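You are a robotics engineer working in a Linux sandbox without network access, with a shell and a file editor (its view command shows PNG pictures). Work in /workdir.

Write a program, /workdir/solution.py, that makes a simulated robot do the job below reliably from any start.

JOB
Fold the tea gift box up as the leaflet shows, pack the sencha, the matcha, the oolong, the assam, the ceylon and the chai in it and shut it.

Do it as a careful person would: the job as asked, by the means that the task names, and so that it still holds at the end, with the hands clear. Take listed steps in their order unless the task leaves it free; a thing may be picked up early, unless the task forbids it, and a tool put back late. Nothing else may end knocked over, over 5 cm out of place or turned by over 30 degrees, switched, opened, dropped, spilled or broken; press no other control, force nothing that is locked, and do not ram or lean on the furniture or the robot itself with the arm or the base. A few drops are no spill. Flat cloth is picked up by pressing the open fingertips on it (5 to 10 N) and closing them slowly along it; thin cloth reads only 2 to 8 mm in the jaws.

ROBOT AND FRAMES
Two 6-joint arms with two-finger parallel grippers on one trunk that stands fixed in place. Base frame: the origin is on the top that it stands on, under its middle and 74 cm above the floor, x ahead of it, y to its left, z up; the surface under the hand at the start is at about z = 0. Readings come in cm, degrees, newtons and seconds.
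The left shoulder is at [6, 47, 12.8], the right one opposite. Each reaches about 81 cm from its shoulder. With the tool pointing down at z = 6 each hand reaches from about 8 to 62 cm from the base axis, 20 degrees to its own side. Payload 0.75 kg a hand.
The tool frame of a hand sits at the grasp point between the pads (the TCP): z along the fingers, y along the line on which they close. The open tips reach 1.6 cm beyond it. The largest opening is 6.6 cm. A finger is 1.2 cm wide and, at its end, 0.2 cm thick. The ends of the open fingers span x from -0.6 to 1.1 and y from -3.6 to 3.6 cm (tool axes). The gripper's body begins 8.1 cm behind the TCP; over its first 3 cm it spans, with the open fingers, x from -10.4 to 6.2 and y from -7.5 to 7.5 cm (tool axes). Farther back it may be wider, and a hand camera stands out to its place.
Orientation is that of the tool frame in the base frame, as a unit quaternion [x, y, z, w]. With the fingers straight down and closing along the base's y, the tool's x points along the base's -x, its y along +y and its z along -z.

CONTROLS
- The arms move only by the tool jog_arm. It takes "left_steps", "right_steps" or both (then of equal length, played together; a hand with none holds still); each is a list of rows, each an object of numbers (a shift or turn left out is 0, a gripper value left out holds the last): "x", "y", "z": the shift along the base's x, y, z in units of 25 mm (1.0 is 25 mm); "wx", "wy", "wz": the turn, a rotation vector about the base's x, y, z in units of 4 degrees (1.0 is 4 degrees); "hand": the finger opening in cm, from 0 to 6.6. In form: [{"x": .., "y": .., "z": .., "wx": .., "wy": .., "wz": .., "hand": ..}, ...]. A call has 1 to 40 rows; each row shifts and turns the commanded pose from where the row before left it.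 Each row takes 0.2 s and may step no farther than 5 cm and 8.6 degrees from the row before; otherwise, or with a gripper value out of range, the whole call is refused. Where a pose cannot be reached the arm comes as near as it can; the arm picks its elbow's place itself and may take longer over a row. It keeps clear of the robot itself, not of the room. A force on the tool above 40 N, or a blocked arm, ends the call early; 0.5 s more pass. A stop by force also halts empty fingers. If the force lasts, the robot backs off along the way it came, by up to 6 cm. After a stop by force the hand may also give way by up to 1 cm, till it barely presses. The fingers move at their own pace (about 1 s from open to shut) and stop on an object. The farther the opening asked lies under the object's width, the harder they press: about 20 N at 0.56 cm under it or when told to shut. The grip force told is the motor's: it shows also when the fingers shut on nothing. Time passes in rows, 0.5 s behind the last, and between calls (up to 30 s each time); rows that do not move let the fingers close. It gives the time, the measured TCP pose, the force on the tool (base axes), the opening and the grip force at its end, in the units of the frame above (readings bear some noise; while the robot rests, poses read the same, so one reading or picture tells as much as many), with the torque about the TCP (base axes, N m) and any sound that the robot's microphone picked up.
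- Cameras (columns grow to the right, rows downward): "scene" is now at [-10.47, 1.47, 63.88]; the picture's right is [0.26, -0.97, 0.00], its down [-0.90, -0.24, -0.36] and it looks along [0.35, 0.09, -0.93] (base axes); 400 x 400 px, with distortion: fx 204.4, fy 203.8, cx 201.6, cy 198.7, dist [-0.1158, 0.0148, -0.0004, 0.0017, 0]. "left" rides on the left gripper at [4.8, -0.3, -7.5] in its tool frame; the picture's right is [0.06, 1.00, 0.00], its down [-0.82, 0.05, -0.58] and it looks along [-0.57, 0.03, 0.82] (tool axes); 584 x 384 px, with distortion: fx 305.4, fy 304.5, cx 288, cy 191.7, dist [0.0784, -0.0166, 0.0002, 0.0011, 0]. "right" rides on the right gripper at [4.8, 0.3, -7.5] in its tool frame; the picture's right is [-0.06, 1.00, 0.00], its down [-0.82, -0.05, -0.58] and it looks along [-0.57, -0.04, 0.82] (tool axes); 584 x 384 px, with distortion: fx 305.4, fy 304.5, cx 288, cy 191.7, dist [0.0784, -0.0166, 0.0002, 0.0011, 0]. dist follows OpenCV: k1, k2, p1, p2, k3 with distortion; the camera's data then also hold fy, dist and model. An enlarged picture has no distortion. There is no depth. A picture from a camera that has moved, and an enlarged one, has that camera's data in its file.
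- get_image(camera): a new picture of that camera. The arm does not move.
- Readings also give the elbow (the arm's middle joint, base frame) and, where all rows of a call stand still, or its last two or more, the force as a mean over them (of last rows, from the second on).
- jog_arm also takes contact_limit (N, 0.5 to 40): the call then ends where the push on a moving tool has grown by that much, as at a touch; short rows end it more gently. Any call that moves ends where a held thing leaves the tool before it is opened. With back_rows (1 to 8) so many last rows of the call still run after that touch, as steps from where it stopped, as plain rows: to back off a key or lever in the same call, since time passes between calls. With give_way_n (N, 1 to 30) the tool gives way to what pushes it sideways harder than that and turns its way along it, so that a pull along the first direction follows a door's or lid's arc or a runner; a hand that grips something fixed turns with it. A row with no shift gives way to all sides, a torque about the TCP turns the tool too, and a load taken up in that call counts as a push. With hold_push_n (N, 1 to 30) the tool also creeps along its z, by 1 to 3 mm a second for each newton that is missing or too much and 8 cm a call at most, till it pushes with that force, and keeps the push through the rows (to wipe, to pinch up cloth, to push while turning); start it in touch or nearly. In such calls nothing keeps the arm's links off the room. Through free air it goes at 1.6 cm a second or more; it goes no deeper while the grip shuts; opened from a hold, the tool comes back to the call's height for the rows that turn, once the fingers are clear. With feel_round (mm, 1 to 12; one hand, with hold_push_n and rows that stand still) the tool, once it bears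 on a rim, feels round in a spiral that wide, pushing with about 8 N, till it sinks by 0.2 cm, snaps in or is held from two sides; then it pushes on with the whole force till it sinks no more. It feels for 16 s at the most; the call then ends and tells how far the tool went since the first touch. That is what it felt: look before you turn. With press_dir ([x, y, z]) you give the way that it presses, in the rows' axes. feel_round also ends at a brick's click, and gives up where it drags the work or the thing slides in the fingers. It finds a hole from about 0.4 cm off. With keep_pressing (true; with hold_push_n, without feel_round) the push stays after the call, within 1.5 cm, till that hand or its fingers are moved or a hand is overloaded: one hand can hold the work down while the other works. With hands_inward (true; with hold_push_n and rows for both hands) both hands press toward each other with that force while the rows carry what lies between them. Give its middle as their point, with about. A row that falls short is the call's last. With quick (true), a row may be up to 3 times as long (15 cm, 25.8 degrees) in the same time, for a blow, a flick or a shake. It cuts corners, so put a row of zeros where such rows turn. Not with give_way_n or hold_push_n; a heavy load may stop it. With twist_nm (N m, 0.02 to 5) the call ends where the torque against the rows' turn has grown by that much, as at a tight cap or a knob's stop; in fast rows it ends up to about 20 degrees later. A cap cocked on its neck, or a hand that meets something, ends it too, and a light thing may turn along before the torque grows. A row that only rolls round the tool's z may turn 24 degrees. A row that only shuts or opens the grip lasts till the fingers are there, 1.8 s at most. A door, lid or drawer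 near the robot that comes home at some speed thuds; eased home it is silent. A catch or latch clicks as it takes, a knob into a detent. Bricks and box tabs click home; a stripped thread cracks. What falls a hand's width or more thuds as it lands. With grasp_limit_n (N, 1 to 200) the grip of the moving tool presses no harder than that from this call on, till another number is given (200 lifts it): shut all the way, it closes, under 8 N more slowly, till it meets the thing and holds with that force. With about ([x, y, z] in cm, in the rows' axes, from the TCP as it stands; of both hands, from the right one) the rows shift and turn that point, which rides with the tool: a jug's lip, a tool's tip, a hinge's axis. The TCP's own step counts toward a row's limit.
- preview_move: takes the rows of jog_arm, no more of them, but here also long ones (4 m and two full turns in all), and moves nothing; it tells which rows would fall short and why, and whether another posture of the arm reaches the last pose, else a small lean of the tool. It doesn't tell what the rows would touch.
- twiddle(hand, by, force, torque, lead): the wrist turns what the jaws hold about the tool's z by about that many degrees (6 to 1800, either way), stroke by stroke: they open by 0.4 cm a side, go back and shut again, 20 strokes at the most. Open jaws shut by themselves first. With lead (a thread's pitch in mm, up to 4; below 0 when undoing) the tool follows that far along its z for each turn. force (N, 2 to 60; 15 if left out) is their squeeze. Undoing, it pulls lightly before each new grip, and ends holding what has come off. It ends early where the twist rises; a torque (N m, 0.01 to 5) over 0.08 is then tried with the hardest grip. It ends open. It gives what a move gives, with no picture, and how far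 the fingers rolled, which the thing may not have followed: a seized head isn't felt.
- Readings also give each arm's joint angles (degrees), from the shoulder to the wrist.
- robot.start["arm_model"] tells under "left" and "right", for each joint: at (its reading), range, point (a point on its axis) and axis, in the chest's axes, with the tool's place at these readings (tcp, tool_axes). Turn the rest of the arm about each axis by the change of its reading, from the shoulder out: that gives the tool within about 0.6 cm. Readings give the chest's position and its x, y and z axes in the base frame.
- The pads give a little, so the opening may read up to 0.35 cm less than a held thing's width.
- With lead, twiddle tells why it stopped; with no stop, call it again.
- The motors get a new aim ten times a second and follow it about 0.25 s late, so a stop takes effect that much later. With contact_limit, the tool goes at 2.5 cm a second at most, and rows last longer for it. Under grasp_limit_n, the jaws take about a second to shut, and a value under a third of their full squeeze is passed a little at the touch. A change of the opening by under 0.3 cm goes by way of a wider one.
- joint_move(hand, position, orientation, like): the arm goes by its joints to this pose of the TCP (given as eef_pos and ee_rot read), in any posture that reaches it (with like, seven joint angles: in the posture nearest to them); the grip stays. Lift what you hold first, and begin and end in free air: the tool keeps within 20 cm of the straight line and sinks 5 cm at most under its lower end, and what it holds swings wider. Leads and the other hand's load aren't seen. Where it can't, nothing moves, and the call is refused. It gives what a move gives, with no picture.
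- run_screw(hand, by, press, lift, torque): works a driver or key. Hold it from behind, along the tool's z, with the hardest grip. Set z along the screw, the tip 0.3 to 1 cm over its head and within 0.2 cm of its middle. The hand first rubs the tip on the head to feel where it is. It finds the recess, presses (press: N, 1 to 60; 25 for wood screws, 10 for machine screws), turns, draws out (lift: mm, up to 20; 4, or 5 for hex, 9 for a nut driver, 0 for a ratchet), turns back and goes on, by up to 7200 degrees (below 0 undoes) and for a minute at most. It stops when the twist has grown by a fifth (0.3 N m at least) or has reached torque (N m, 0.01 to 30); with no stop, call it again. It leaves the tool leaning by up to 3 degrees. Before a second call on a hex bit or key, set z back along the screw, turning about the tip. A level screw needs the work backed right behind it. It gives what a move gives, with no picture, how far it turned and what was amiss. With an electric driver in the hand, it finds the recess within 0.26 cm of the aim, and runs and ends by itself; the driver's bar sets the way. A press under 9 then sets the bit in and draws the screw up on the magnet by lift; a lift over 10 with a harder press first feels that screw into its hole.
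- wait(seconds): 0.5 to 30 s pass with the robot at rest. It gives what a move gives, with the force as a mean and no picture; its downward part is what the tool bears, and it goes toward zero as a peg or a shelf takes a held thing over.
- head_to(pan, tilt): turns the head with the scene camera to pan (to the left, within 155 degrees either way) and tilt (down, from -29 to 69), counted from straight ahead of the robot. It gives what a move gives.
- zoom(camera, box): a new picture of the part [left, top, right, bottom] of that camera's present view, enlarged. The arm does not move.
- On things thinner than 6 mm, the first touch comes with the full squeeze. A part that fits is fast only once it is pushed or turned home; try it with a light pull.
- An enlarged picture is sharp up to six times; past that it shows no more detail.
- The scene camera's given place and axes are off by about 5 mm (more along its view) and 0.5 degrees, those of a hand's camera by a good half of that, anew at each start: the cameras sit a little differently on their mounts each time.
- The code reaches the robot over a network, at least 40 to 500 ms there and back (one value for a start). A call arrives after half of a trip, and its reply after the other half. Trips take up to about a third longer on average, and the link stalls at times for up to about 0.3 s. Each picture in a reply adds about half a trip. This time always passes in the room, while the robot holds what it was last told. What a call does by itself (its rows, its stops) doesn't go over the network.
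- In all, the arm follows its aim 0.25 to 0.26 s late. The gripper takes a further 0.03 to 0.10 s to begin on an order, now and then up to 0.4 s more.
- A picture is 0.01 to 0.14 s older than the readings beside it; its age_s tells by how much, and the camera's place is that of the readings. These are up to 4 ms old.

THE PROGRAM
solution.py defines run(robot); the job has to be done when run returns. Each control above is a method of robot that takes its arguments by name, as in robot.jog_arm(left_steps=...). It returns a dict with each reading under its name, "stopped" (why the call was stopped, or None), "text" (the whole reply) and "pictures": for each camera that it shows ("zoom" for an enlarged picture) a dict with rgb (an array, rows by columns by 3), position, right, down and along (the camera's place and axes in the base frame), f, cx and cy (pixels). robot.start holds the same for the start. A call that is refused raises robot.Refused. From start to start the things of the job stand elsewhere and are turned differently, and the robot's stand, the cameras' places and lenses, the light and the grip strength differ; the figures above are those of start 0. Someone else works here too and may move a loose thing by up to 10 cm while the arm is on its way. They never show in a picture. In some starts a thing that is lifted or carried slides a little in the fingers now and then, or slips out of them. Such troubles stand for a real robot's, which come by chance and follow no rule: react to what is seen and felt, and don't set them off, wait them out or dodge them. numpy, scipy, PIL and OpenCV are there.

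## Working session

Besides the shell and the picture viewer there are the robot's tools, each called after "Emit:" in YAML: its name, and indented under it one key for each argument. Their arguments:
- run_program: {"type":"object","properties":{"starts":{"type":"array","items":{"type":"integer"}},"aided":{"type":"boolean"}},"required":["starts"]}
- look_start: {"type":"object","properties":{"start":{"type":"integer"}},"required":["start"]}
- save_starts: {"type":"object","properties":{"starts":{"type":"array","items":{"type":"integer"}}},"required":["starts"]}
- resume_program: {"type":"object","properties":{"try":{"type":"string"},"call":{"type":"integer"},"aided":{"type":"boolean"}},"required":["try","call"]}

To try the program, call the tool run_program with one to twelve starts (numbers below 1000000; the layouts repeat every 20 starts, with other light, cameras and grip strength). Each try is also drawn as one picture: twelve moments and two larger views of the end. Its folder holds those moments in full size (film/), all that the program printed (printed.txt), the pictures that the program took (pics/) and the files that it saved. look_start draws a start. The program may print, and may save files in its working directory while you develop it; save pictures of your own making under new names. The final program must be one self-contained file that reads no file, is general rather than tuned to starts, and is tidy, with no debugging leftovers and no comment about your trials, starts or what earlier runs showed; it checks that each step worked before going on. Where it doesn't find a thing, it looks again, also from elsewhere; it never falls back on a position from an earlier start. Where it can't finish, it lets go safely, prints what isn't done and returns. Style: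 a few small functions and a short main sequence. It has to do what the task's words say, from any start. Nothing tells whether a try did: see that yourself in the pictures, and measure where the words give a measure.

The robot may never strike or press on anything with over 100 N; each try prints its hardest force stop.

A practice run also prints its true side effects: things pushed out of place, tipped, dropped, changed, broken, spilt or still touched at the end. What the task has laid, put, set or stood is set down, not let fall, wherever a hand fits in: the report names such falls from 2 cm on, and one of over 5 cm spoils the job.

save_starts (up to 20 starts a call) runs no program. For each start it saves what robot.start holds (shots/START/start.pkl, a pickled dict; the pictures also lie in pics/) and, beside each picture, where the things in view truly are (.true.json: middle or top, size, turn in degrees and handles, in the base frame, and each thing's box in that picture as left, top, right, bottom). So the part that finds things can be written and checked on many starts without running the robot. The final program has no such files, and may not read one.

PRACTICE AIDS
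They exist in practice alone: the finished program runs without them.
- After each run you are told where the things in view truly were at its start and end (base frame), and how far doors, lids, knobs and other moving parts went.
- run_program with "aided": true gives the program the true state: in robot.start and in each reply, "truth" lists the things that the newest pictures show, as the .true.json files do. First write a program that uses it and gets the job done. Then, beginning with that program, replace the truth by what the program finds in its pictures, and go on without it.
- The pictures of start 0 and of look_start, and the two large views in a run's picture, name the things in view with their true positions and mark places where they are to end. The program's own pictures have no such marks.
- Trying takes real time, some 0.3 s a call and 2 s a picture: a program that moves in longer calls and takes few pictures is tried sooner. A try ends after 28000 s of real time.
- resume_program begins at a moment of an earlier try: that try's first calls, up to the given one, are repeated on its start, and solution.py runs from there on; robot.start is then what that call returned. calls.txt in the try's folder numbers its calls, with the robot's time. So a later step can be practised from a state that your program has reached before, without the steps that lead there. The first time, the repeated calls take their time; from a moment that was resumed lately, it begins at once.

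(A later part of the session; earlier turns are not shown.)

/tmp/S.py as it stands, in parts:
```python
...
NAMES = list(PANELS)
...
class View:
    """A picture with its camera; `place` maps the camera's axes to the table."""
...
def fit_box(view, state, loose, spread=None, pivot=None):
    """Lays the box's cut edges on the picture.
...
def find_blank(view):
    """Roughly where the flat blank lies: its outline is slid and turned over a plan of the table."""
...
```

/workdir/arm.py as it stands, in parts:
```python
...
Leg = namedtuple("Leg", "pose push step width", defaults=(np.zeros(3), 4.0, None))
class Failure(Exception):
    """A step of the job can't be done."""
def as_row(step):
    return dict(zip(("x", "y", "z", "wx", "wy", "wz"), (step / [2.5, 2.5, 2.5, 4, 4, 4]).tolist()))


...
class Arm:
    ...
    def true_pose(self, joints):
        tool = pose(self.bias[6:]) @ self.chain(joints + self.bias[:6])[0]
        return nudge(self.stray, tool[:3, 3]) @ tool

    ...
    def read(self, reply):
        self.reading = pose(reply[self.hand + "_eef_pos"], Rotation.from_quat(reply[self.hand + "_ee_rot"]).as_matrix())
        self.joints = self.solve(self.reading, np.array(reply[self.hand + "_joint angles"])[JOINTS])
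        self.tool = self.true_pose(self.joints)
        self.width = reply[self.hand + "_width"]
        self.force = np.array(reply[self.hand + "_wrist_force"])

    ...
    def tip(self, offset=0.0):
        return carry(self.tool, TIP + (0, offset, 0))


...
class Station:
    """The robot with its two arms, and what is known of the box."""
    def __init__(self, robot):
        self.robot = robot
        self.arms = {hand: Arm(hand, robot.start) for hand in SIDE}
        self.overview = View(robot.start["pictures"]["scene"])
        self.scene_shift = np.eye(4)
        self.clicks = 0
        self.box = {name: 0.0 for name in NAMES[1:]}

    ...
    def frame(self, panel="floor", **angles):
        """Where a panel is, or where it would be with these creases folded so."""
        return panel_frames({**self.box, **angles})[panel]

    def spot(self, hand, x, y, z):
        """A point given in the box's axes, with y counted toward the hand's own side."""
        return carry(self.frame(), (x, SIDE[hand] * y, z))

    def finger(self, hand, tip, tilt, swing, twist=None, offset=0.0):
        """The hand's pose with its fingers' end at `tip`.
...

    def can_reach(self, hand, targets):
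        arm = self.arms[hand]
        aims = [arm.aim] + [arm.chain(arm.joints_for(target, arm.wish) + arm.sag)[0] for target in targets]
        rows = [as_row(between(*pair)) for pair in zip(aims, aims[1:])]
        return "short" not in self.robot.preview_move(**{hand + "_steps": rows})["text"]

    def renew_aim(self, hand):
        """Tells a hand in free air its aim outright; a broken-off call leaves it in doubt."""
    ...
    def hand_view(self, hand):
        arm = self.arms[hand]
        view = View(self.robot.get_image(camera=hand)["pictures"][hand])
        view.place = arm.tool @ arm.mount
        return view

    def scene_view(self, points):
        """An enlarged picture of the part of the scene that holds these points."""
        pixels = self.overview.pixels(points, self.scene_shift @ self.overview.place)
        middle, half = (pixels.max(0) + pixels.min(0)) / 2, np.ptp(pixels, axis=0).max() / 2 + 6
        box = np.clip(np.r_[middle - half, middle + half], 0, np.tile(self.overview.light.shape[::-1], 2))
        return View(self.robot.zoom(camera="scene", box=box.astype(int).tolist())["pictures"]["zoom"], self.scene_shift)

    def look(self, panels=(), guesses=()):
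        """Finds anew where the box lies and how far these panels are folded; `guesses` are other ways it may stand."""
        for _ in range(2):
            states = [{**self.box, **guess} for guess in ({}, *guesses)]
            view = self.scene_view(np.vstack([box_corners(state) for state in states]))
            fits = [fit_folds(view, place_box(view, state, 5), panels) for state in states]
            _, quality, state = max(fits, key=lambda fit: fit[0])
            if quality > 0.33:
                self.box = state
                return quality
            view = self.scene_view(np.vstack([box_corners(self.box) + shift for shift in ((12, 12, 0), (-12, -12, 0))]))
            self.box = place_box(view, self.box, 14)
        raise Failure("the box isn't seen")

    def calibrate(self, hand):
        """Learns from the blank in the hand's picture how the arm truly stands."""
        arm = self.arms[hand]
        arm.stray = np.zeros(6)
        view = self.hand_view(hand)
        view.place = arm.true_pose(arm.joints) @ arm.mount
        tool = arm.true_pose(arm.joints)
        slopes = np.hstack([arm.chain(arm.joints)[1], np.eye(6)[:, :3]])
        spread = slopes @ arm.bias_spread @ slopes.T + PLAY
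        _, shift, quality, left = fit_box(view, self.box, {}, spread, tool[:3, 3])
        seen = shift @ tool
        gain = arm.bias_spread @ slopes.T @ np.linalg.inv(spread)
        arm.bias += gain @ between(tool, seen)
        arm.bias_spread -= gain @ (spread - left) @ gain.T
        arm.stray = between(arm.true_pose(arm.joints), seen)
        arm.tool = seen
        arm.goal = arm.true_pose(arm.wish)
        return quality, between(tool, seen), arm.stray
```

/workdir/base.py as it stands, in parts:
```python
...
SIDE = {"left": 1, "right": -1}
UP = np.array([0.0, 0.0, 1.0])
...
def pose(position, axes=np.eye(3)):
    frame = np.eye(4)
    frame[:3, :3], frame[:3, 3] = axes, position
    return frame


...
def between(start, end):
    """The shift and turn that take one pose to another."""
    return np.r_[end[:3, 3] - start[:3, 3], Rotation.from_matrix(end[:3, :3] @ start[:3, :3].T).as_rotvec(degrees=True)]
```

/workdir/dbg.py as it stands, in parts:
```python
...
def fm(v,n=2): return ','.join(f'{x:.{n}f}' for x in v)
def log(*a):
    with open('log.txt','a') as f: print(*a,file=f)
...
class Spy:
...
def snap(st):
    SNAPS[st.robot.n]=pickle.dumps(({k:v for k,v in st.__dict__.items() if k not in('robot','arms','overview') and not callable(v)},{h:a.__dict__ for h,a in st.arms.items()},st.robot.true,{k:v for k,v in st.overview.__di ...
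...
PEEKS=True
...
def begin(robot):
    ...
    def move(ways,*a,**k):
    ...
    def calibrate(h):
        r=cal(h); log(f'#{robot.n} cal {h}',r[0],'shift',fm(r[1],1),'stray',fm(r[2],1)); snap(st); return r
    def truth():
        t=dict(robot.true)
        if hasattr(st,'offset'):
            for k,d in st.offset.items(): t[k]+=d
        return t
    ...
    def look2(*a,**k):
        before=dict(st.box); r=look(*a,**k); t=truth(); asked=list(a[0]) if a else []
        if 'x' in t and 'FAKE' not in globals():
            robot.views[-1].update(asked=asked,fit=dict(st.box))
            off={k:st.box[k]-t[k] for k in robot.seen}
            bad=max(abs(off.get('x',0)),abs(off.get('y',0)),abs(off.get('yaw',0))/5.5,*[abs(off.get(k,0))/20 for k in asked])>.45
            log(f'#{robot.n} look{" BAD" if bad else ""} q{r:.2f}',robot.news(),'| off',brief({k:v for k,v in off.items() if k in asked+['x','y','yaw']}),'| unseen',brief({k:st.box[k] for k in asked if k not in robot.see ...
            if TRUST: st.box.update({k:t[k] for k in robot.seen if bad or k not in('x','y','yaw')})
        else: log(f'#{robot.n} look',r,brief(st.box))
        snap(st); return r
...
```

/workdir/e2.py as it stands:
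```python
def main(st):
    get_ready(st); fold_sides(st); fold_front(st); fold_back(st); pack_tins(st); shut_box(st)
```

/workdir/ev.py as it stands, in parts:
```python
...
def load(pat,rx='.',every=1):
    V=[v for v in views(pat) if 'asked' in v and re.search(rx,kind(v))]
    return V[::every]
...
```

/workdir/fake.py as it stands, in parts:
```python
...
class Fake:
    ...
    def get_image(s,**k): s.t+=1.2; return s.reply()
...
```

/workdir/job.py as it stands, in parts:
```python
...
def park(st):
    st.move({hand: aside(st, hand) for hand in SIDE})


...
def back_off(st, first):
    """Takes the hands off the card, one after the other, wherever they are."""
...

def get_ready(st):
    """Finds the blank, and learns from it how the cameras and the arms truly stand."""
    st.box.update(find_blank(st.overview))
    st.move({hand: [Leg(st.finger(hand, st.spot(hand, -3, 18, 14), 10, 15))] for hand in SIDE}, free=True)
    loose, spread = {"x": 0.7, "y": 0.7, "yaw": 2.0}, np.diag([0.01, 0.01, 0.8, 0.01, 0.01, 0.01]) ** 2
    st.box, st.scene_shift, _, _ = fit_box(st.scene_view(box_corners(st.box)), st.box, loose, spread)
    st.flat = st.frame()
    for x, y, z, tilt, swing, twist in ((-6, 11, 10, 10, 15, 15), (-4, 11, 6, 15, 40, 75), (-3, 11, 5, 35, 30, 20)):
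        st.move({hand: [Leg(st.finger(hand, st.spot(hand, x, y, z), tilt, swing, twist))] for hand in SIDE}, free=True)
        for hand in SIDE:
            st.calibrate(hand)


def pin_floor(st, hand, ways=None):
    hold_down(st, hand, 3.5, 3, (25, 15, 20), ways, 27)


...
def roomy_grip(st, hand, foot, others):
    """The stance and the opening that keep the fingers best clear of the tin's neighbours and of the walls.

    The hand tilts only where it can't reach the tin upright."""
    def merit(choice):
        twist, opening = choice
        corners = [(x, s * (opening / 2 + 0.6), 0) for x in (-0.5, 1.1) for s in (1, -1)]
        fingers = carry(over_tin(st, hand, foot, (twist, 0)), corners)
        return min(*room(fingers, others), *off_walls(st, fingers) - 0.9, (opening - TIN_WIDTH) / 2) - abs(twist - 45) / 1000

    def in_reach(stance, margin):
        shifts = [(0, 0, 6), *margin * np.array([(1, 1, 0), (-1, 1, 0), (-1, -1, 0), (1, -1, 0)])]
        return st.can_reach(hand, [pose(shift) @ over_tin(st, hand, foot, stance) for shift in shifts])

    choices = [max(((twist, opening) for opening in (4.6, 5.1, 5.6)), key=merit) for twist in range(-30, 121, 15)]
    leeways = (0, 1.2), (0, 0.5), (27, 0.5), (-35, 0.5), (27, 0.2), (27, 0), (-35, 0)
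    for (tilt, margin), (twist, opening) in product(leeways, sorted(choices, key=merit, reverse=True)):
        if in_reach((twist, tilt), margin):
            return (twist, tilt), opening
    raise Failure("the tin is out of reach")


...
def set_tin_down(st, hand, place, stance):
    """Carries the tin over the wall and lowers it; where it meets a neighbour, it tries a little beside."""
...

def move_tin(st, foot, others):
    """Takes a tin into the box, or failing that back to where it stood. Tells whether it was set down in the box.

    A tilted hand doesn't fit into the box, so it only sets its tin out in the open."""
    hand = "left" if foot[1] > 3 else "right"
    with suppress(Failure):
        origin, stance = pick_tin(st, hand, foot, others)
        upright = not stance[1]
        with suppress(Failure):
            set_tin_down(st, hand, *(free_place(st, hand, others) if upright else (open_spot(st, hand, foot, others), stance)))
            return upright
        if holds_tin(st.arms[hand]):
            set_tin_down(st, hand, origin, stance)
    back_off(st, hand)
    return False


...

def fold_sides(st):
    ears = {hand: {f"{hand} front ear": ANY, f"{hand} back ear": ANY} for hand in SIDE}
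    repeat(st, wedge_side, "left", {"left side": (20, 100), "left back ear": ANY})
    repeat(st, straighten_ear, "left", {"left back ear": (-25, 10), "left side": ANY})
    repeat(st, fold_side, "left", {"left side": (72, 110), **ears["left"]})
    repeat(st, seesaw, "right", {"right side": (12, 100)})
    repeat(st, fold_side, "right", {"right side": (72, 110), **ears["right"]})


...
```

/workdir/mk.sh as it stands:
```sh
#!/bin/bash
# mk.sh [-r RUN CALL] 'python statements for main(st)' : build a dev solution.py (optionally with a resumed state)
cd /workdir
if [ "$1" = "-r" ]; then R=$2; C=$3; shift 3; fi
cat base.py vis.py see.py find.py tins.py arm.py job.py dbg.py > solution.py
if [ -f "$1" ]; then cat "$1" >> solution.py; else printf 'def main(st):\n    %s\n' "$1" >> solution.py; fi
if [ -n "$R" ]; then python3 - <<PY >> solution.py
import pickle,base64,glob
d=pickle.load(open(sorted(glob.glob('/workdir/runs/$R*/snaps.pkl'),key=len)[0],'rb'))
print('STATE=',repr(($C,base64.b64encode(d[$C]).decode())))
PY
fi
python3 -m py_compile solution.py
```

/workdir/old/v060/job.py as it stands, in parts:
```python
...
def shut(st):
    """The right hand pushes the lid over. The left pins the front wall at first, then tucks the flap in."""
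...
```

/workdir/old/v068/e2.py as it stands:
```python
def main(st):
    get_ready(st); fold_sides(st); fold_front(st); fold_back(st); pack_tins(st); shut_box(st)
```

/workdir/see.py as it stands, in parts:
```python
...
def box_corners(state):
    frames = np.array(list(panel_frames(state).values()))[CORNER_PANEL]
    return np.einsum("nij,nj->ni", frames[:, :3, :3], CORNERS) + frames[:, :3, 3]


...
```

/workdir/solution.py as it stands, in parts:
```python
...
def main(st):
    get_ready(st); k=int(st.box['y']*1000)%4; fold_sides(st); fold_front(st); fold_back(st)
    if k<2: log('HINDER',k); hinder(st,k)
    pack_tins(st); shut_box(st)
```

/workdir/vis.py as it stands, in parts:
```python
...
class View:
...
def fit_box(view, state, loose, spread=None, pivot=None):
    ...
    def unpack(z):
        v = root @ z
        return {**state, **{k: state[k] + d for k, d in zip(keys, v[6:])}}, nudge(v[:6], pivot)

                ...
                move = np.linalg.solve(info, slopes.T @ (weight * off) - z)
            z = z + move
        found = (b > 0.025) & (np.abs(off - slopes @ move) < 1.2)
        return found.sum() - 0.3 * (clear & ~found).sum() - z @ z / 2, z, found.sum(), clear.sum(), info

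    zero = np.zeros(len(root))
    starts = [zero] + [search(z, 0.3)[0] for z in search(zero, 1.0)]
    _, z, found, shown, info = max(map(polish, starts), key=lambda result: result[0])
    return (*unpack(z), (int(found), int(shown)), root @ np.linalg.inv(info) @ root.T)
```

```bash
cd /workdir; ls shots | head -50 | tr '\n' ' '; grep -h ' cal ' runs/07[0-5]_*/log.txt | sed 's/.*(\([0-9]*\), \([0-9]*\)).*/\1 \2/' | awk '{print $1/$2, $1, $2}' | sort -n | awk 'NR<8 || NR%20==0'; cat > /tmp/q.py <<'E'
import pickle,glob,time
exec(''.join(open(f'/workdir/{n}.py').read() for n in 'base vis see find'.split()))
for f in sorted(glob.glob('/workdir/shots/*/start.pkl'))[:24]:
    s=pickle.load(open(f,'rb')); v=View(s['pictures']['scene']); t=time.time()
    b={n:0. for n in NAMES[1:]}|find_blank(v)
    loose, spread = {"x": 0.7, "y": 0.7, "yaw": 2.0}, np.diag([0.01, 0.01, 0.8, 0.01, 0.01, 0.01]) ** 2
    q=fit_box(v,b,loose,spread)[2]; q2=fit_box(v,b|{'x':b['x']+5,'y':b['y']-7,'yaw':20},loose,spread)[2]; q3=fit_box(v,b|{'x':b['x']-5,'y':b['y']+3},loose,spread)[2]
    print(f.split('/')[-2],s['head pan, tilt'],q,round(q[0]/q[1],2),round(q2[0]/q2[1],2),round(q3[0]/q3[1],2),round(time.time()-t,1))
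print(s.keys())
E
python3 /tmp/q.py
```

```text
0 1 10 11 12 13 14 15 16 17 18 19 2 3 4 5 6 7 8 9 0.739437 105 142
0.746835 118 158
0.75817 116 153
0.76506 127 166
0.765432 124 162
0.783951 127 162
0.784884 135 172
0.871795 136 156
0.910714 255 280
0.931271 271 291
0.952 119 125
0.967626 269 278
0.984375 252 256
0.993007 284 286
1 217 217
1.00364 276 275
0 [14.8, 68.8] (462, 496) 0.93 0.17 0.35 2.4
1 [17.0, 68.8] (475, 496) 0.96 0.15 0.19 2.3
10 [14.0, 68.8] (445, 496) 0.9 0.17 0.14 2.7
11 [20.3, 61.2] (429, 496) 0.86 0.2 0.31 2.4
12 [14.7, 68.5] (453, 496) 0.91 0.18 0.2 2.8
13 [8.8, 68.7] (440, 496) 0.89 0.17 0.22 2.8
14 [9.5, 62.0] (430, 496) 0.87 0.12 0.2 2.7
15 [1.7, 60.8] (442, 496) 0.89 0.16 0.2 2.4
16 [14.2, 60.9] (443, 496) 0.89 0.18 0.32 1.8
17 [4.4, 68.8] (425, 496) 0.86 0.18 0.19 1.8
18 [16.3, 68.8] (448, 496) 0.9 0.13 0.16 1.7
19 [14.8, 60.3] (450, 496) 0.91 0.14 0.15 1.7
2 [18.9, 68.8] (449, 496) 0.91 0.21 0.21 2.3
3 [10.7, 57.3] (440, 496) 0.89 0.16 0.32 1.7
4 [21.9, 61.4] (446, 496) 0.9 0.14 0.2 1.8
5 [11.1, 65.7] (450, 496) 0.91 0.15 0.27 1.8
6 [18.1, 68.8] (468, 496) 0.94 0.19 0.33 2.0
7 [7.5, 66.2] (431, 496) 0.87 0.16 0.1 2.5
8 [22.4, 61.8] (445, 496) 0.9 0.14 0.12 2.0
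9 [11.6, 68.8] (434, 496) 0.88 0.13 0.13 2.3
dict_keys(['stopped', 'text', 'time_s', 'left_eef_pos', 'left_ee_rot', 'left_wrist_force', 'left_torque', 'left_width', 'left_grasp_force', 'left_joint angles', 'left_elbow', 'right_eef_pos', 'right_ee_rot', 'right_wrist_force', 'right_torque', 'right_width', 'right_grasp_force', 'right_joint angles', 'right_elbow', 'chest position', 'chest axes', 'head pan, tilt', 'pictures', 'arm_model'])
```

```bash
cd /workdir; mkdir -p old/v075; cp *.py old/v075/; python3 - <<'E'
import re
def sub(f,a,b):
    s=open(f).read(); assert s.count(a)==1,(f,a,s.count(a)); open(f,'w').write(s.replace(a,b))
sub('vis.py',"return (*unpack(z), (int(found), int(shown)), root @ np.linalg.inv(info) @ root.T)","return (*unpack(z), found / max(shown, 80), root @ np.linalg.inv(info) @ root.T)")
sub('arm.py',"self.box = {name: 0.0 for name in NAMES[1:]}",'self.box = dict.fromkeys(["x", "y", "yaw", *NAMES[1:]], 0.0)  # its place, and the angle of each crease')
sub('arm.py','''    def can_reach(self, hand, targets):''','''    def can_reach(self, hand, targets, width):''')
sub('arm.py','''rows = [as_row(between(*pair)) for pair in zip(aims, aims[1:])]''','''rows = [as_row(between(*pair)) | {"hand": width} for pair in zip(aims, aims[1:])]''')
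sub('arm.py','''                self.box = state
                return quality
''','''                self.box = state
                return
''')
sub('arm.py','''        arm = self.arms[hand]
        arm.stray = np.zeros(6)
        view = self.hand_view(hand)
        view.place = arm.true_pose(arm.joints) @ arm.mount
        tool = arm.true_pose(arm.joints)
''','''        arm = self.arms[hand]
        arm.stray = np.zeros(6)
        tool = arm.tool = arm.true_pose(arm.joints)
''')
sub('arm.py','''        _, shift, quality, left = fit_box(view, self.box, {}, spread, tool[:3, 3])
''','''        _, shift, share, left = fit_box(self.hand_view(hand), self.box, {}, spread, tool[:3, 3])
        if share < 0.4:
            raise Failure("a hand's camera doesn't see the box")
''')
sub('arm.py','''        return quality, between(tool, seen), arm.stray
''','')
s=open('job.py').read()
a=s.index('def get_ready(st):'); b=s.index('def pin_floor')
s=s[:a]+'''def learn_from_blank(st):
    """Finds the flat blank, and learns from it how the cameras and the arms truly stand."""
    loose, spread = {"x": 0.7, "y": 0.7, "yaw": 2.0}, np.diag([0.01, 0.01, 0.8, 0.01, 0.01, 0.01]) ** 2
    st.box.update(find_blank(st.overview))
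    st.scene_shift = np.eye(4)
    if fit_box(st.overview, st.box, loose, spread)[2] < 0.5:
        raise Failure("the flat box isn't seen")
    st.move({hand: [Leg(st.finger(hand, st.spot(hand, -3, 18, 14), 10, 15))] for hand in SIDE}, free=True)
    st.box, st.scene_shift, _, _ = fit_box(st.scene_view(box_corners(st.box)), st.box, loose, spread)
    st.flat = st.frame()
    for x, y, z, tilt, swing, twist in ((-6, 11, 10, 10, 15, 15), (-4, 11, 6, 15, 40, 75), (-3, 11, 5, 35, 30, 20)):
        st.move({hand: [Leg(st.finger(hand, st.spot(hand, x, y, z), tilt, swing, twist))] for hand in SIDE}, free=True)
        for hand in SIDE:
            st.calibrate(hand)


'''+s[b:]
s=s.replace('''def fold_sides(st):''','''def get_ready(st):
    """Where the blank doesn't show well, the hands go aside and the head looks from elsewhere."""
    for pan in (10, 40, -20):
        with suppress(Failure):
            return learn_from_blank(st)
        park(st)
        st.robot.head_to(pan=pan, tilt=62)
        st.overview = View(st.robot.get_image(camera="scene")["pictures"]["scene"])
    learn_from_blank(st)


def fold_sides(st):''')
open('job.py','w').write(s)
sub('job.py','''    def in_reach(stance, margin):''','''    def in_reach(stance, opening, margin):''')
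sub('job.py','''for shift in shifts])

    choices''','''for shift in shifts], opening)

    choices''')
sub('job.py','if in_reach((twist, tilt), margin):','if in_reach((twist, tilt), opening, margin):')
sub('job.py','''def move_tin(st, foot, others):''','''def give_tin_up(st, hand, origin, stance):
    """Stands a held tin back where it was, or failing that lowers it where it is till it bears."""
    arm = st.arms[hand]
    with suppress(Failure):
        return set_tin_down(st, hand, origin, stance)
    st.move({hand: [Leg(pose((0.65 - arm.tip()[2]) * UP) @ arm.goal, step=0.5)]}, laden=True, most=12)


def move_tin(st, foot, others):''')
sub('job.py','''            set_tin_down(st, hand, origin, stance)
    back_off''','''            give_tin_up(st, hand, origin, stance)
    back_off''')
sub('arm.py','''        self.scene_shift = np.eye(4)
''','''        self.scene_shift = np.eye(4)
        self.flat = np.eye(4)  # where the blank lay at first, with its flap at the leaflet
''')
# dbg
sub('dbg.py','''r=cal(h); log(f'#{robot.n} cal {h}',r[0],'shift',fm(r[1],1),'stray',fm(r[2],1)); snap(st); return r''','''t=st.arms[h].tool; cal(h); log(f'#{robot.n} cal {h}','shift',fm(between(t,st.arms[h].tool),1),'stray',fm(st.arms[h].stray,1)); snap(st)''')
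sub('dbg.py','''r=look(*a,**k); t=truth()''','''look(*a,**k); r=0; t=truth()''')
sub('dbg.py',''' q{r:.2f}',''',"""',""")
open('main.py','w').write('''

STAGES = {"finding the box": get_ready, "folding its sides": fold_sides, "folding its front": fold_front,
          "folding its back and lid": fold_back, "packing the tins": pack_tins, "shutting the lid": shut_box}


def run(robot):
    st = Station(robot)
    todo = list(STAGES)
    try:
        while todo:
            STAGES[todo[0]](st)
            todo.pop(0)
        print("The box is folded, packed and shut.")
    except (Failure, robot.Refused) as trouble:
        with suppress(Failure, robot.Refused):
            back_off(st, "left")
        print(f"Stopped: {trouble}. Not done: {', '.join(todo)}.")
''')
open('head.py','w').write('''"""Folds the tea gift box up as its leaflet shows, packs the six tins in it and shuts it.

A model of the box, with one angle for each crease, is fitted to the pictures after every step, and the hands'
ways are laid out on that model. Lengths are in cm, angles in degrees, forces in newtons.
"""
''')
open('final.sh','w').write('''#!/bin/bash
cd /workdir
cat head.py base.py vis.py see.py find.py tins.py arm.py job.py main.py | grep -v PEEKS | python3 -c "
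import sys,re
s=sys.stdin.read()
s=re.sub(r'\\n+(# -{60}.*)\\n+(?=def |class )',r'\\n\\n\\n\\1\\n\\n\\n',s)
s=re.sub(r'\\n+(# -{60}.*)\\n+(?=[A-Z])',r'\\n\\n\\n\\1\\n\\n',s)
s=re.sub(r'\\n{4,}','\\n\\n\\n',s)
sys.stdout.write(s.rstrip()+'\\n')" > solution.py
python3 -m py_compile solution.py
''')
E
chmod +x final.sh; grep -n 'can_reach\|calibrate\|def survey\|look' fake.py | head -20; ./final.sh; wc solution.py; python3 -m pyflakes solution.py 2>&1 | head; awk 'length>125' solution.py | wc -l; awk 'length>130' solution.py | wc -l
```

```text
75:    def survey(s,st):
 1517  9917 75408 solution.py
python3.13: No module named pyflakes
11
4
```

```bash
cd /workdir; cat fake.py | cut -c1-220 | head -90
```

```text
"""kinematic stand-in for the robot with clearance checks: fake.py START... (uses solution.py)"""
import pickle,numpy as np,sys,os,json,inspect
from scipy.spatial.transform import Rotation
from scipy.spatial import cKDTree
class Refused(Exception): pass
def blk(x,y,z,n=(3,3,3)): return np.stack(np.meshgrid(*[np.linspace(*r,k) for r,k in zip((x,y,z),n)]),-1).reshape(-1,3)
def cloud(w):
    P=[]
    for s in (1,-1):
        for t in np.linspace(0,1,8):
            z=1.56-7.2*t; P.append(blk((-.1-2.3*t,.88+1.2*t),(w/2+.7*t,w/2+.2+3.05*t),(z,z),(2,2,1))*[1,s,1])
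        P.append(blk((-1.5,2),(w/2+.7,w/2+4.2),(-6.5,-8.1),(2,2,2))*[1,s,1])
    P+=[blk((-2.5,3.2),(-4,4),(-8.1,-11),(3,5,2)),blk((-1.8,2.2),(-7.5,7.5),(-8.1,-10.9),(5,13,4)),blk((-10.4,-3),(-2.2,2.2),(-8.1,-12.5),(4,3,3)),blk((3,6.2),(-2,2),(-7.5,-10),(2,3,2)),blk((-2.8,2.8),(-2.8,2.8),(-12,-21
    return np.vstack(P)
class Fake:
    Refused=Refused
    def __init__(s,S,n=1):
        s.S=S; s.start=pickle.load(open(f'/workdir/shots/{n}/start.pkl','rb')); T=json.load(open(f'/workdir/shots/{n}/pics/000_scene.true.json'))['things']
        s.box=S.true_state(T); s.tins={t['name']:np.array(t['centre']) for t in T if t['name'] in('sencha','matcha','oolong','assam','ceylon','chai')}
        s.F0=np.linalg.inv(S.panel_frames(s.box)['floor'])
        s.r=dict(s.start); s.r['text']=''; s.r['heard']='click, click'; s.arms={h:S.Arm(h,s.start) for h in S.SIDE}; s.t=0; s.held=None; s.trail=[]; s.warn={}; s.all={}
    def note(s,k,v,lim):
        if v<lim: s.warn[k]=min(v,s.warn.get(k,1e9))
    def set(s,h,T):
        a=s.arms[h]; q=a.solve(T,a.joints); A=a.chain(q)[0]; e=s.S.between(A,T)
        s.note(h+' UNREACHED',-np.abs(e).max(),-.1); s.note(h+' jump',-np.abs(q-a.joints).max(),-22)
        s.note(h+' q5',q[4],18); s.note(h+' limit',np.minimum(q-a.range[:,0],a.range[:,1]-q).min(),8)
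        a.aim=T; a.joints=q; s.r[h+'_eef_pos']=list(A[:3,3]); s.r[h+'_ee_rot']=list(Rotation.from_matrix(A[:3,:3]).as_quat()); s.r[h+'_joint angles']=list(np.insert(q,2,0))
    def check(s,goals):
        C={}
        for h in s.arms:
            T=goals[h]; w=s.r[h+'_width']; L=cloud(w); C[h]=P=s.S.carry(T,L)
            s.note(h+' table',P[(L[:,2]<-1)&(P[:,0]>-3),2].min(initial=9),.6)
            for k,c in s.tins.items():
                if k==getattr(s,'held',None): continue
                if s.t>60 and c[1]>20: c=np.array([c[0],max(c[1],29.5-.25*c[0])])
                s.note(h+' '+k,np.maximum(np.linalg.norm(P[:,:2]-c[:2],axis=1)-1.9,P[:,2]-1.9).min(),.2)
            B=s.S.carry(s.F0,P); m=(np.abs(B[:,1])<21)&(B[:,2]<27); s.note(h+' leaflet',((26.5-B[m,0])*.81+B[m,2]*.59).min(initial=9),1.5)
            W=s.S.carry(s.F0@T,(0,0,-21)); s.note(h+' WRIST-leaflet',(26.5-W[0])*.81+W[2]*.59+max(0,abs(W[1])-21),9)
            t=np.clip(P[:,2]/60,0,1); s.note(h+' pole',(np.hypot(P[:,0]+14*t,P[:,1])-np.where(P[:,2]<3,4.5,2.5)).min(),3.5)
        d,i=cKDTree(C['left']).query(C['right']); j=d.argmin(); s.note('hands',d[j],2.2)
        if s.warn.get('hands')==d[j]:
            B=np.linalg.inv(s.st.frame()); f=lambda v:','.join(f'{x:.1f}' for x in v)
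            s.where=f" [L part {f(cloud(s.r['left_width'])[i[j]])} at {f(s.S.carry(B,C['left'][i[j]]))} tip {f(s.S.carry(B@goals['left'],s.S.TIP))} | R part {f(cloud(s.r['right_width'])[j])} at {f(s.S.carry(B,C['right'][
    def reply(s):
        s.r['time_s']=round(s.t,1)
        if s.warn:
            fr=[f for f in inspect.stack() if f.filename.endswith('solution.py') and f.function not in('move','call','<lambda>','settle')]
            key='<'.join(f'{f.function}:{f.lineno}' for f in fr[:2] if f.function not in('main','run','g'))
            print(' ',key,' '.join(f'{k} {v:.1f};' for k,v in s.warn.items()),s.where if 'hands' in s.warn else ''); s.warn={}
        return dict(s.r)
    def jog_arm(s,left_steps=None,right_steps=None,**k):
        n=len(left_steps or right_steps); assert n<=40
        for i in range(n):
            for h,rows in (('left',left_steps),('right',right_steps)):
                if not rows: continue
                row=rows[i]; assert len(rows)==n
                v=np.array([row.get(k,0) for k in ('x','y','z','wx','wy','wz')])*[2.5,2.5,2.5,4,4,4]
                assert np.linalg.norm(v[:3])<=5 and np.linalg.norm(v[3:])<=8.6
                a=s.arms[h]; s.set(h,s.S.nudge(v,a.aim[:3,3])@a.aim)
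                if 'hand' in row:
                    s.r[h+'_width']=row['hand']; p=s.S.carry(a.aim,s.S.TIP)
                    if row['hand']>4 and getattr(s,'held',None): s.tins[s.held]=p*[1,1,0]; s.held=None
                    for k,c in s.survey(None).items():
                        if row['hand']==0 and s.t>300 and np.linalg.norm(c-p)<1.2: s.held=k; s.r[h+'_width']=3.6
            s.check({h:a.aim for h,a in s.arms.items()})
        s.t+=.2*n+.8
        return s.reply()
    def joint_move(s,hand,position,orientation,**k):
        s.arms[hand].joints=s.arms[hand].solve(s.S.pose(position,Rotation.from_quat(orientation).as_matrix()),s.arms[hand].joints)
        s.set(hand,s.S.pose(position,Rotation.from_quat(orientation).as_matrix())); s.t+=2; return s.reply()
    def preview_move(s,**k): return {'text':'every row is in reach'}
    def zoom(s,**k): s.t+=1.2; return s.reply()|{'pictures':{'zoom':s.start['pictures']['scene']}}
    def get_image(s,**k): s.t+=1.2; return s.reply()
    def survey(s,st):
        return {k:np.array([c[0],max(c[1],29.5-.25*c[0]) if c[1]>20 else c[1],0]) for k,c in s.tins.items()}
    def __getattr__(s,n): return lambda **k: s.reply()
if __name__=='__main__':
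    sys.path.insert(0,'/workdir'); import solution as S
    os.makedirs('/tmp/f',exist_ok=True); os.chdir('/tmp/f')
    S.fit_box=lambda view,state,loose,spread=None,pivot=None:(state,np.eye(4),(200,200),np.eye(6+len(loose))*1e-3)
    S.place_box=lambda v,s,r:s; S.fit_folds=lambda v,s,p:(0,1,s)
    S.STIFFNESS=S.STIFFNESS*1e4; S.LAG=S.LAG*0; init=S.Arm.__init__
    def init2(a,*x): init(a,*x); a.sag=a.sag*0
    S.Arm.__init__=init2; S.find_discs=lambda v,m,*a:[(1,np.array([*m[:2],0],float),np.zeros(2))]; S.name_tins=lambda d,n:{k:np.zeros(3) for k in n}; S.STATE=None; S.FAKE=True
    for n in sys.argv[1:] or [1]:
        open('log.txt','w'); print('start',n); f=Fake(S,int(n)); S.find_blank=lambda v:{k:f.box[k] for k in('x','y','yaw')}; S.fake=f; b0=globals().setdefault('b0',S.begin); S.begin=lambda r:(setattr(f,'st',b0(r)),f.st)[
```

```bash
cd /workdir; sed -i 's/np.eye(4),(200,200),np.eye/np.eye(4),1.0,np.eye/' fake.py; ./mk.sh e2.py; timeout 500 python3 fake.py 4 2>&1 | tail -12 | cut -c1-200; tail -2 /tmp/f/log.txt | cut -c1-200; ./final.sh; awk 'length>125{print FILENAME": "FNR": "length}' solution.py; python3 - <<'E'
import ast,re
src=open('/workdir/solution.py').read(); t=ast.parse(src)
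names=[n.name for n in ast.walk(t) if isinstance(n,(ast.FunctionDef,ast.ClassDef))]+[x.id for n in t.body if isinstance(n,ast.Assign) for tg in n.targets for x in ast.walk(tg) if isinstance(x,ast.Name)]+[a.asname or a.name for n in t.body if isinstance(n,(ast.Import,ast.ImportFrom)) for a in n.names]
print([n for n in names if len(re.findall(r'\b'+n+r'\b',src))<2])
E
```

```text
  sweep_back_ear:1015 hands 1.7;  [L part 2.2,-7.5,-8.1 at 0.0,1.6,13.6 tip 4.3,5.4,2.6 | R part -1.8,7.5,-9.0 at -0.8,0.4,12.9 tip -3.0,-2.6,0.3]
  pick_tin:1375 right pole 3.3; 
  pick_tin:1381 right pole 2.9; 
  pick_tin:1382 right pole 2.9; 
  set_tin_down:1392 right pole 3.1; 
  set_tin_down:1393 right jump -26.0; 
  park:754<survey:1282 right limit 7.8; right jump -28.3; 
  bring_lid_over:1195<back_the_box:1207 left jump -25.5; right leaflet 1.0; 
  bring_lid_over:1198<back_the_box:1207 right leaflet 1.0; 
  bring_lid_over:1199<back_the_box:1207 right leaflet 1.1; 
  tuck_flap:1233<shut_lid:1245 left pole 2.9; 
time 615 []
   side look 92
DONE
solution.py: 267: 128
solution.py: 432: 128
solution.py: 434: 130
solution.py: 666: 131
solution.py: 832: 128
solution.py: 1047: 134
solution.py: 1082: 131
solution.py: 1149: 126
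solution.py: 1181: 128
solution.py: 1307: 137
solution.py: 1424: 127
['run']
```

Emit:
run_program:
  starts: [100,101,102,103,104,105,106,107,108,109,110,111]

```text
start 100: the program ran to its end; ended at 671 s after 314 calls; force stops 1, the hardest at 40 N; side effects: none; picture: runs/076_start100/film.png
truly, at the start (base frame, cm): tea gift box middle [16.6, 12.4, 0.2], turned -92.0 degrees; sencha middle [3.8, 29.4, 1.0], turned -82.0 degrees; tea gift box inside top [16.7, 12.4, 0.3], turned -92.0 degrees; matcha middle [5.5, -12.2, 1.0], turned -81.0 degrees; oolong middle [11.9, 30.7, 1.0], turned -87.0 degrees; assam middle [12.4, -15.6, 1.0], turned -68.0 degrees; ceylon middle [22.6, 30.3, 1.0], turned -87.0 degrees; chai middle [21.3, -9.7, 1.0], turned -67.0 degrees; orange t-shirt middle [41.0, 52.3, 2.2], its own corners (two of the hem, then the upper outer ends) [[38.7, 57.3, 0.3], [41.6, 51.9, 0.2], [34.8, 49.1, 0.1], [52.5, 56.7, 0.2]], the middle of its top edge [44.5, 47.8, 0.2], 22% lying open; tea gift box left lid wing middle [34.4, 21.2, 0.2], turned to 0.0 degrees (shut 90.0, open 0.0); tea gift box left back ear middle [25.7, 22.5, 0.2], turned to 0.0 degrees (shut 90.0, open 0.0); tea gift box left side middle [16.9, 22.8, 0.2], turned to -0.0 degrees (shut 90.0, open 0.0); box leaflet middle [52.7, 11.2, 13.4], turned -92.0 degrees; tea gift box lid middle [33.9, 11.8, 0.2], turned to 0.0 degrees (shut 90.0, open 0.0); tea gift box back wall middle [25.5, 12.1, 0.2], turned to 0.0 degrees (shut 90.0, open 0.0); tea gift box lid flap middle [41.8, 11.6, 0.2], turned to -0.1 degrees (shut 90.0, open 0.0)
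truly, at the end (base frame, cm): tea gift box middle [13.5, 9.5, 0.2], turned -95.0 degrees; tea gift box inside top [13.7, 9.5, 0.3], turned -95.0 degrees; tea gift box left side middle [14.2, 17.6, 2.4], turned to 89.7 degrees (shut 90.0, open 0.0); tea gift box left lid wing middle [14.7, 17.1, 2.7], turned to 91.6 degrees (shut 90.0, open 0.0); orange t-shirt middle [41.0, 52.3, 2.2], its own corners (two of the hem, then the upper outer ends) [[38.7, 57.3, 0.3], [41.6, 51.9, 0.2], [34.8, 49.1, 0.1], [52.5, 56.7, 0.2]], the middle of its top edge [44.5, 47.8, 0.2], 22% lying open; tea gift box back wall middle [20.3, 8.9, 2.4], turned to 87.4 degrees (shut 90.0, open 0.0); tea gift box lid middle [14.2, 9.4, 4.3], turned to 95.4 degrees (shut 90.0, open 0.0); tea gift box right back ear middle [19.4, 3.3, 2.4], turned to 89.4 degrees (shut 90.0, open 0.0); tea gift box right side middle [12.8, 1.3, 2.4], turned to 89.7 degrees (shut 90.0, open 0.0); tea gift box right lid wing middle [13.4, 1.9, 2.7], turned to 96.2 degrees (shut 90.0, open 0.0); tea gift box wall top middle [7.2, 10.0, 4.7], turned to 86.4 degrees (shut 90.0, open 0.0); tea gift box lid flap middle [8.0, 10.0, 2.2], turned to 84.2 degrees (shut 90.0, open 0.0); tea gift box inner wall middle [7.6, 10.0, 2.5], turned to 92.7 degrees (shut 90.0, open 0.0); tea gift box front wall middle [6.9, 10.1, 2.4], turned to 89.4 degrees (shut 90.0, open 0.0); box leaflet middle [52.3, 12.9, 13.3], turned -94.0 degrees; teal shorts middle [16.4, 70.5, 1.8], its own corners (two of the hem, then the upper outer ends) [[10.8, 71.4, 0.1], [20.5, 72.1, 0.1], [27.8, 71.3, 0.2], [20.8, 67.9, 0.1]], the middle of its top edge [28.2, 65.2, 0.6], 41% lying open
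truly, parts that move: tea gift box left lid wing turns from 90 (shut) to 0 (open) degrees: 0 at the start, 0 to 165 on the way, 91.6 at the end; tea gift box left back ear turns from 90 (shut) to 0 (open) degrees: 0 at the start, -34.6 to 90.6 on the way, 89.5 at the end; tea gift box left side turns from 90 (shut) to 0 (open) degrees: -0 at the start, -0 to 147.7 on the way, 89.7 at the end; tea gift box lid turns from 90 (shut) to 0 (open) degrees: 0 at the start, -0.5 to 95.4 on the way, 95.4 at the end; tea gift box back wall turns from 90 (shut) to 0 (open) degrees: 0 at the start, -2 to 90.6 on the way, 87.4 at the end; tea gift box lid flap turns from 90 (shut) to 0 (open) degrees: -0.1 at the start, -0.1 to 117.2 on the way, 84.2 at the end; tea gift box right side turns from 90 (shut) to 0 (open) degrees: -0 at the start, -0 to 138.5 on the way, 89.7 at the end; tea gift box right front ear turns from 90 (shut) to 0 (open) degrees: -0 at the start, -8.4 to 104.8 on the way, 89.6 at the end
The box is folded, packed and shut.

start 101: the program ran to its end; ended at 638 s after 315 calls; force stops 0; side effects: none; picture: runs/076_start101/film.png
truly, at the start (base frame, cm): tea gift box middle [16.7, 9.0, 0.2], turned -87.0 degrees; sencha middle [6.4, 29.3, 1.0], turned -135.0 degrees; tea gift box inside top [16.9, 9.0, 0.3], turned -87.0 degrees; matcha middle [4.8, -11.7, 1.0], turned -106.0 degrees; oolong middle [15.0, 28.7, 1.0], turned -110.0 degrees; assam middle [11.3, -13.6, 1.0], turned -99.0 degrees; ceylon middle [24.8, 28.7, 1.0], turned -88.0 degrees; chai middle [21.3, -14.9, 1.0], turned -101.0 degrees; tea gift box right back ear middle [26.1, -0.9, 0.2], turned to 0.0 degrees (shut 90.0, open 0.0); tea gift box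 right lid wing middle [34.8, 0.6, 0.2], turned to 0.0 degrees (shut 90.0, open 0.0); tea gift box back wall middle [25.6, 9.5, 0.2], turned to 0.0 degrees (shut 90.0, open 0.0); tea gift box lid middle [34.0, 9.9, 0.2], turned to 0.0 degrees (shut 90.0, open 0.0); tea gift box right side middle [17.3, -1.4, 0.2], turned to -0.0 degrees (shut 90.0, open 0.0); tea gift box lid flap middle [41.9, 10.4, 0.2], turned to -0.1 degrees (shut 90.0, open 0.0); box leaflet middle [52.8, 10.9, 13.4], turned -87.0 degrees; tea gift box left lid wing middle [33.8, 19.3, 0.2], turned to 0.0 degrees (shut 90.0, open 0.0)
truly, at the end (base frame, cm): tea gift box middle [13.4, 10.5, 0.2], turned -95.0 degrees; tea gift box inside top [13.5, 10.5, 0.3], turned -95.0 degrees; tea gift box left side middle [14.0, 18.7, 2.4], turned to 89.5 degrees (shut 90.0, open 0.0); tea gift box left lid wing middle [14.4, 18.0, 2.8], turned to 95.7 degrees (shut 90.0, open 0.0); tea gift box back wall middle [20.1, 10.0, 2.4], turned to 87.3 degrees (shut 90.0, open 0.0); orange t-shirt middle [41.0, 52.3, 2.2], its own corners (two of the hem, then the upper outer ends) [[38.7, 57.3, 0.3], [41.6, 51.9, 0.2], [34.8, 49.1, 0.1], [52.5, 56.7, 0.2]], the middle of its top edge [44.5, 47.8, 0.2], 22% lying open; tea gift box lid middle [14.1, 10.5, 4.5], turned to 94.2 degrees (shut 90.0, open 0.0); tea gift box wall top middle [7.0, 11.0, 4.7], turned to 86.0 degrees (shut 90.0, open 0.0); tea gift box lid flap middle [7.9, 11.0, 2.5], turned to 85.4 degrees (shut 90.0, open 0.0); tea gift box inner wall middle [7.4, 11.0, 2.5], turned to 93.1 degrees (shut 90.0, open 0.0); tea gift box front wall middle [6.7, 11.1, 2.4], turned to 89.4 degrees (shut 90.0, open 0.0); tea gift box right back ear middle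 [19.2, 4.4, 2.4], turned to 89.4 degrees (shut 90.0, open 0.0); tea gift box right side middle [12.7, 2.4, 2.4], turned to 89.9 degrees (shut 90.0, open 0.0); tea gift box right lid wing middle [13.2, 3.0, 2.8], turned to 96.9 degrees (shut 90.0, open 0.0); box leaflet middle [51.7, 11.3, 13.3], turned -89.0 degrees; teal shorts middle [16.4, 70.5, 1.8], its own corners (two of the hem, then the upper outer ends) [[10.8, 71.4, 0.1], [20.5, 72.1, 0.1], [27.8, 71.3, 0.2], [20.8, 67.9, 0.1]], the middle of its top edge [28.2, 65.2, 0.6], 41% lying open
truly, parts that move: tea gift box right back ear turns from 90 (shut) to 0 (open) degrees: 0 at the start, -17.9 to 93.5 on the way, 89.4 at the end; tea gift box right lid wing turns from 90 (shut) to 0 (open) degrees: 0 at the start, 0 to 172 on the way, 96.9 at the end; tea gift box back wall turns from 90 (shut) to 0 (open) degrees: 0 at the start, -2.6 to 90.6 on the way, 87.3 at the end; tea gift box lid turns from 90 (shut) to 0 (open) degrees: 0 at the start, -0.5 to 94.2 on the way, 94.2 at the end; tea gift box right side turns from 90 (shut) to 0 (open) degrees: -0 at the start, -0 to 142.6 on the way, 89.9 at the end; tea gift box lid flap turns from 90 (shut) to 0 (open) degrees: -0.1 at the start, -0.3 to 123.6 on the way, 85.4 at the end; tea gift box left lid wing turns from 90 (shut) to 0 (open) degrees: 0 at the start, 0 to 172 on the way, 95.7 at the end; tea gift box left side turns from 90 (shut) to 0 (open) degrees: -0 at the start, -0 to 146.8 on the way, 89.5 at the end
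The box is folded, packed and shut.

start 102: the program ran to its end; ended at 604 s after 300 calls; force stops 0; side effects: none; picture: runs/076_start102/film.png
truly, at the start (base frame, cm): tea gift box middle [16.7, 5.4, 0.2], turned -91.0 degrees; sencha middle [5.3, 26.4, 1.0], turned -97.0 degrees; tea gift box inside top [16.8, 5.4, 0.3], turned -91.0 degrees; matcha middle [4.4, -10.5, 1.0], turned -111.0 degrees; oolong middle [12.0, 27.4, 1.0], turned -90.0 degrees; assam middle [10.9, -14.1, 1.0], turned -83.0 degrees; ceylon middle [23.8, 27.2, 1.0], turned -76.0 degrees; chai middle [21.9, -13.2, 1.0], turned -77.0 degrees; orange t-shirt middle [41.0, 52.3, 2.2], its own corners (two of the hem, then the upper outer ends) [[38.7, 57.3, 0.3], [41.6, 51.9, 0.2], [34.8, 49.1, 0.1], [52.5, 56.7, 0.2]], the middle of its top edge [44.5, 47.8, 0.2], 22% lying open; tea gift box left back ear middle [25.8, 15.6, 0.2], turned to 0.0 degrees (shut 90.0, open 0.0); tea gift box left lid wing middle [34.5, 14.4, 0.2], turned to 0.0 degrees (shut 90.0, open 0.0); teal shorts middle [16.4, 70.5, 1.8], its own corners (two of the hem, then the upper outer ends) [[10.8, 71.4, 0.1], [20.5, 72.1, 0.1], [27.8, 71.3, 0.2], [20.8, 67.9, 0.1]], the middle of its top edge [28.2, 65.2, 0.6], 41% lying open; tea gift box left side middle [16.9, 15.8, 0.2], turned to -0.0 degrees (shut 90.0, open 0.0)
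truly, at the end (base frame, cm): tea gift box middle [13.5, 8.7, 0.2], turned -95.0 degrees; tea gift box inside top [13.6, 8.7, 0.3], turned -95.0 degrees; tea gift box left side middle [14.2, 16.8, 2.4], turned to 89.6 degrees (shut 90.0, open 0.0); tea gift box left lid wing middle [14.6, 16.4, 2.6], turned to 87.6 degrees (shut 90.0, open 0.0); tea gift box left back ear middle [20.2, 13.7, 2.4], turned to 90.6 degrees (shut 90.0, open 0.0); orange t-shirt middle [41.0, 52.3, 2.2], its own corners (two of the hem, then the upper outer ends) [[38.7, 57.3, 0.3], [41.6, 51.9, 0.2], [34.8, 49.1, 0.1], [52.5, 56.7, 0.2]], the middle of its top edge [44.5, 47.8, 0.2], 22% lying open; tea gift box back wall middle [20.2, 8.1, 2.4], turned to 88.9 degrees (shut 90.0, open 0.0); tea gift box lid middle [14.1, 8.6, 4.3], turned to 94.2 degrees (shut 90.0, open 0.0); tea gift box right back ear middle [19.2, 2.5, 2.4], turned to 90.6 degrees (shut 90.0, open 0.0); tea gift box right side middle [12.8, 0.6, 2.4], turned to 89.6 degrees (shut 90.0, open 0.0); tea gift box right lid wing middle [13.2, 1.0, 2.6], turned to 88.9 degrees (shut 90.0, open 0.0); tea gift box wall top middle [7.2, 9.3, 4.7], turned to 86.7 degrees (shut 90.0, open 0.0); tea gift box lid flap middle [7.9, 9.2, 2.2], turned to 85.7 degrees (shut 90.0, open 0.0); tea gift box inner wall middle [7.5, 9.2, 2.5], turned to 92.4 degrees (shut 90.0, open 0.0); tea gift box front wall middle [6.8, 9.3, 2.4], turned to 89.4 degrees (shut 90.0, open 0.0); teal shorts middle [16.4, 70.5, 1.8], its own corners (two of the hem, then the upper outer ends) [[10.8, 71.4, 0.1], [20.5, 72.1, 0.1], [27.8, 71.3, 0.2], [20.8, 67.9, 0.1]], the middle of its top edge [28.2, 65.2, 0.6], 41% lying open
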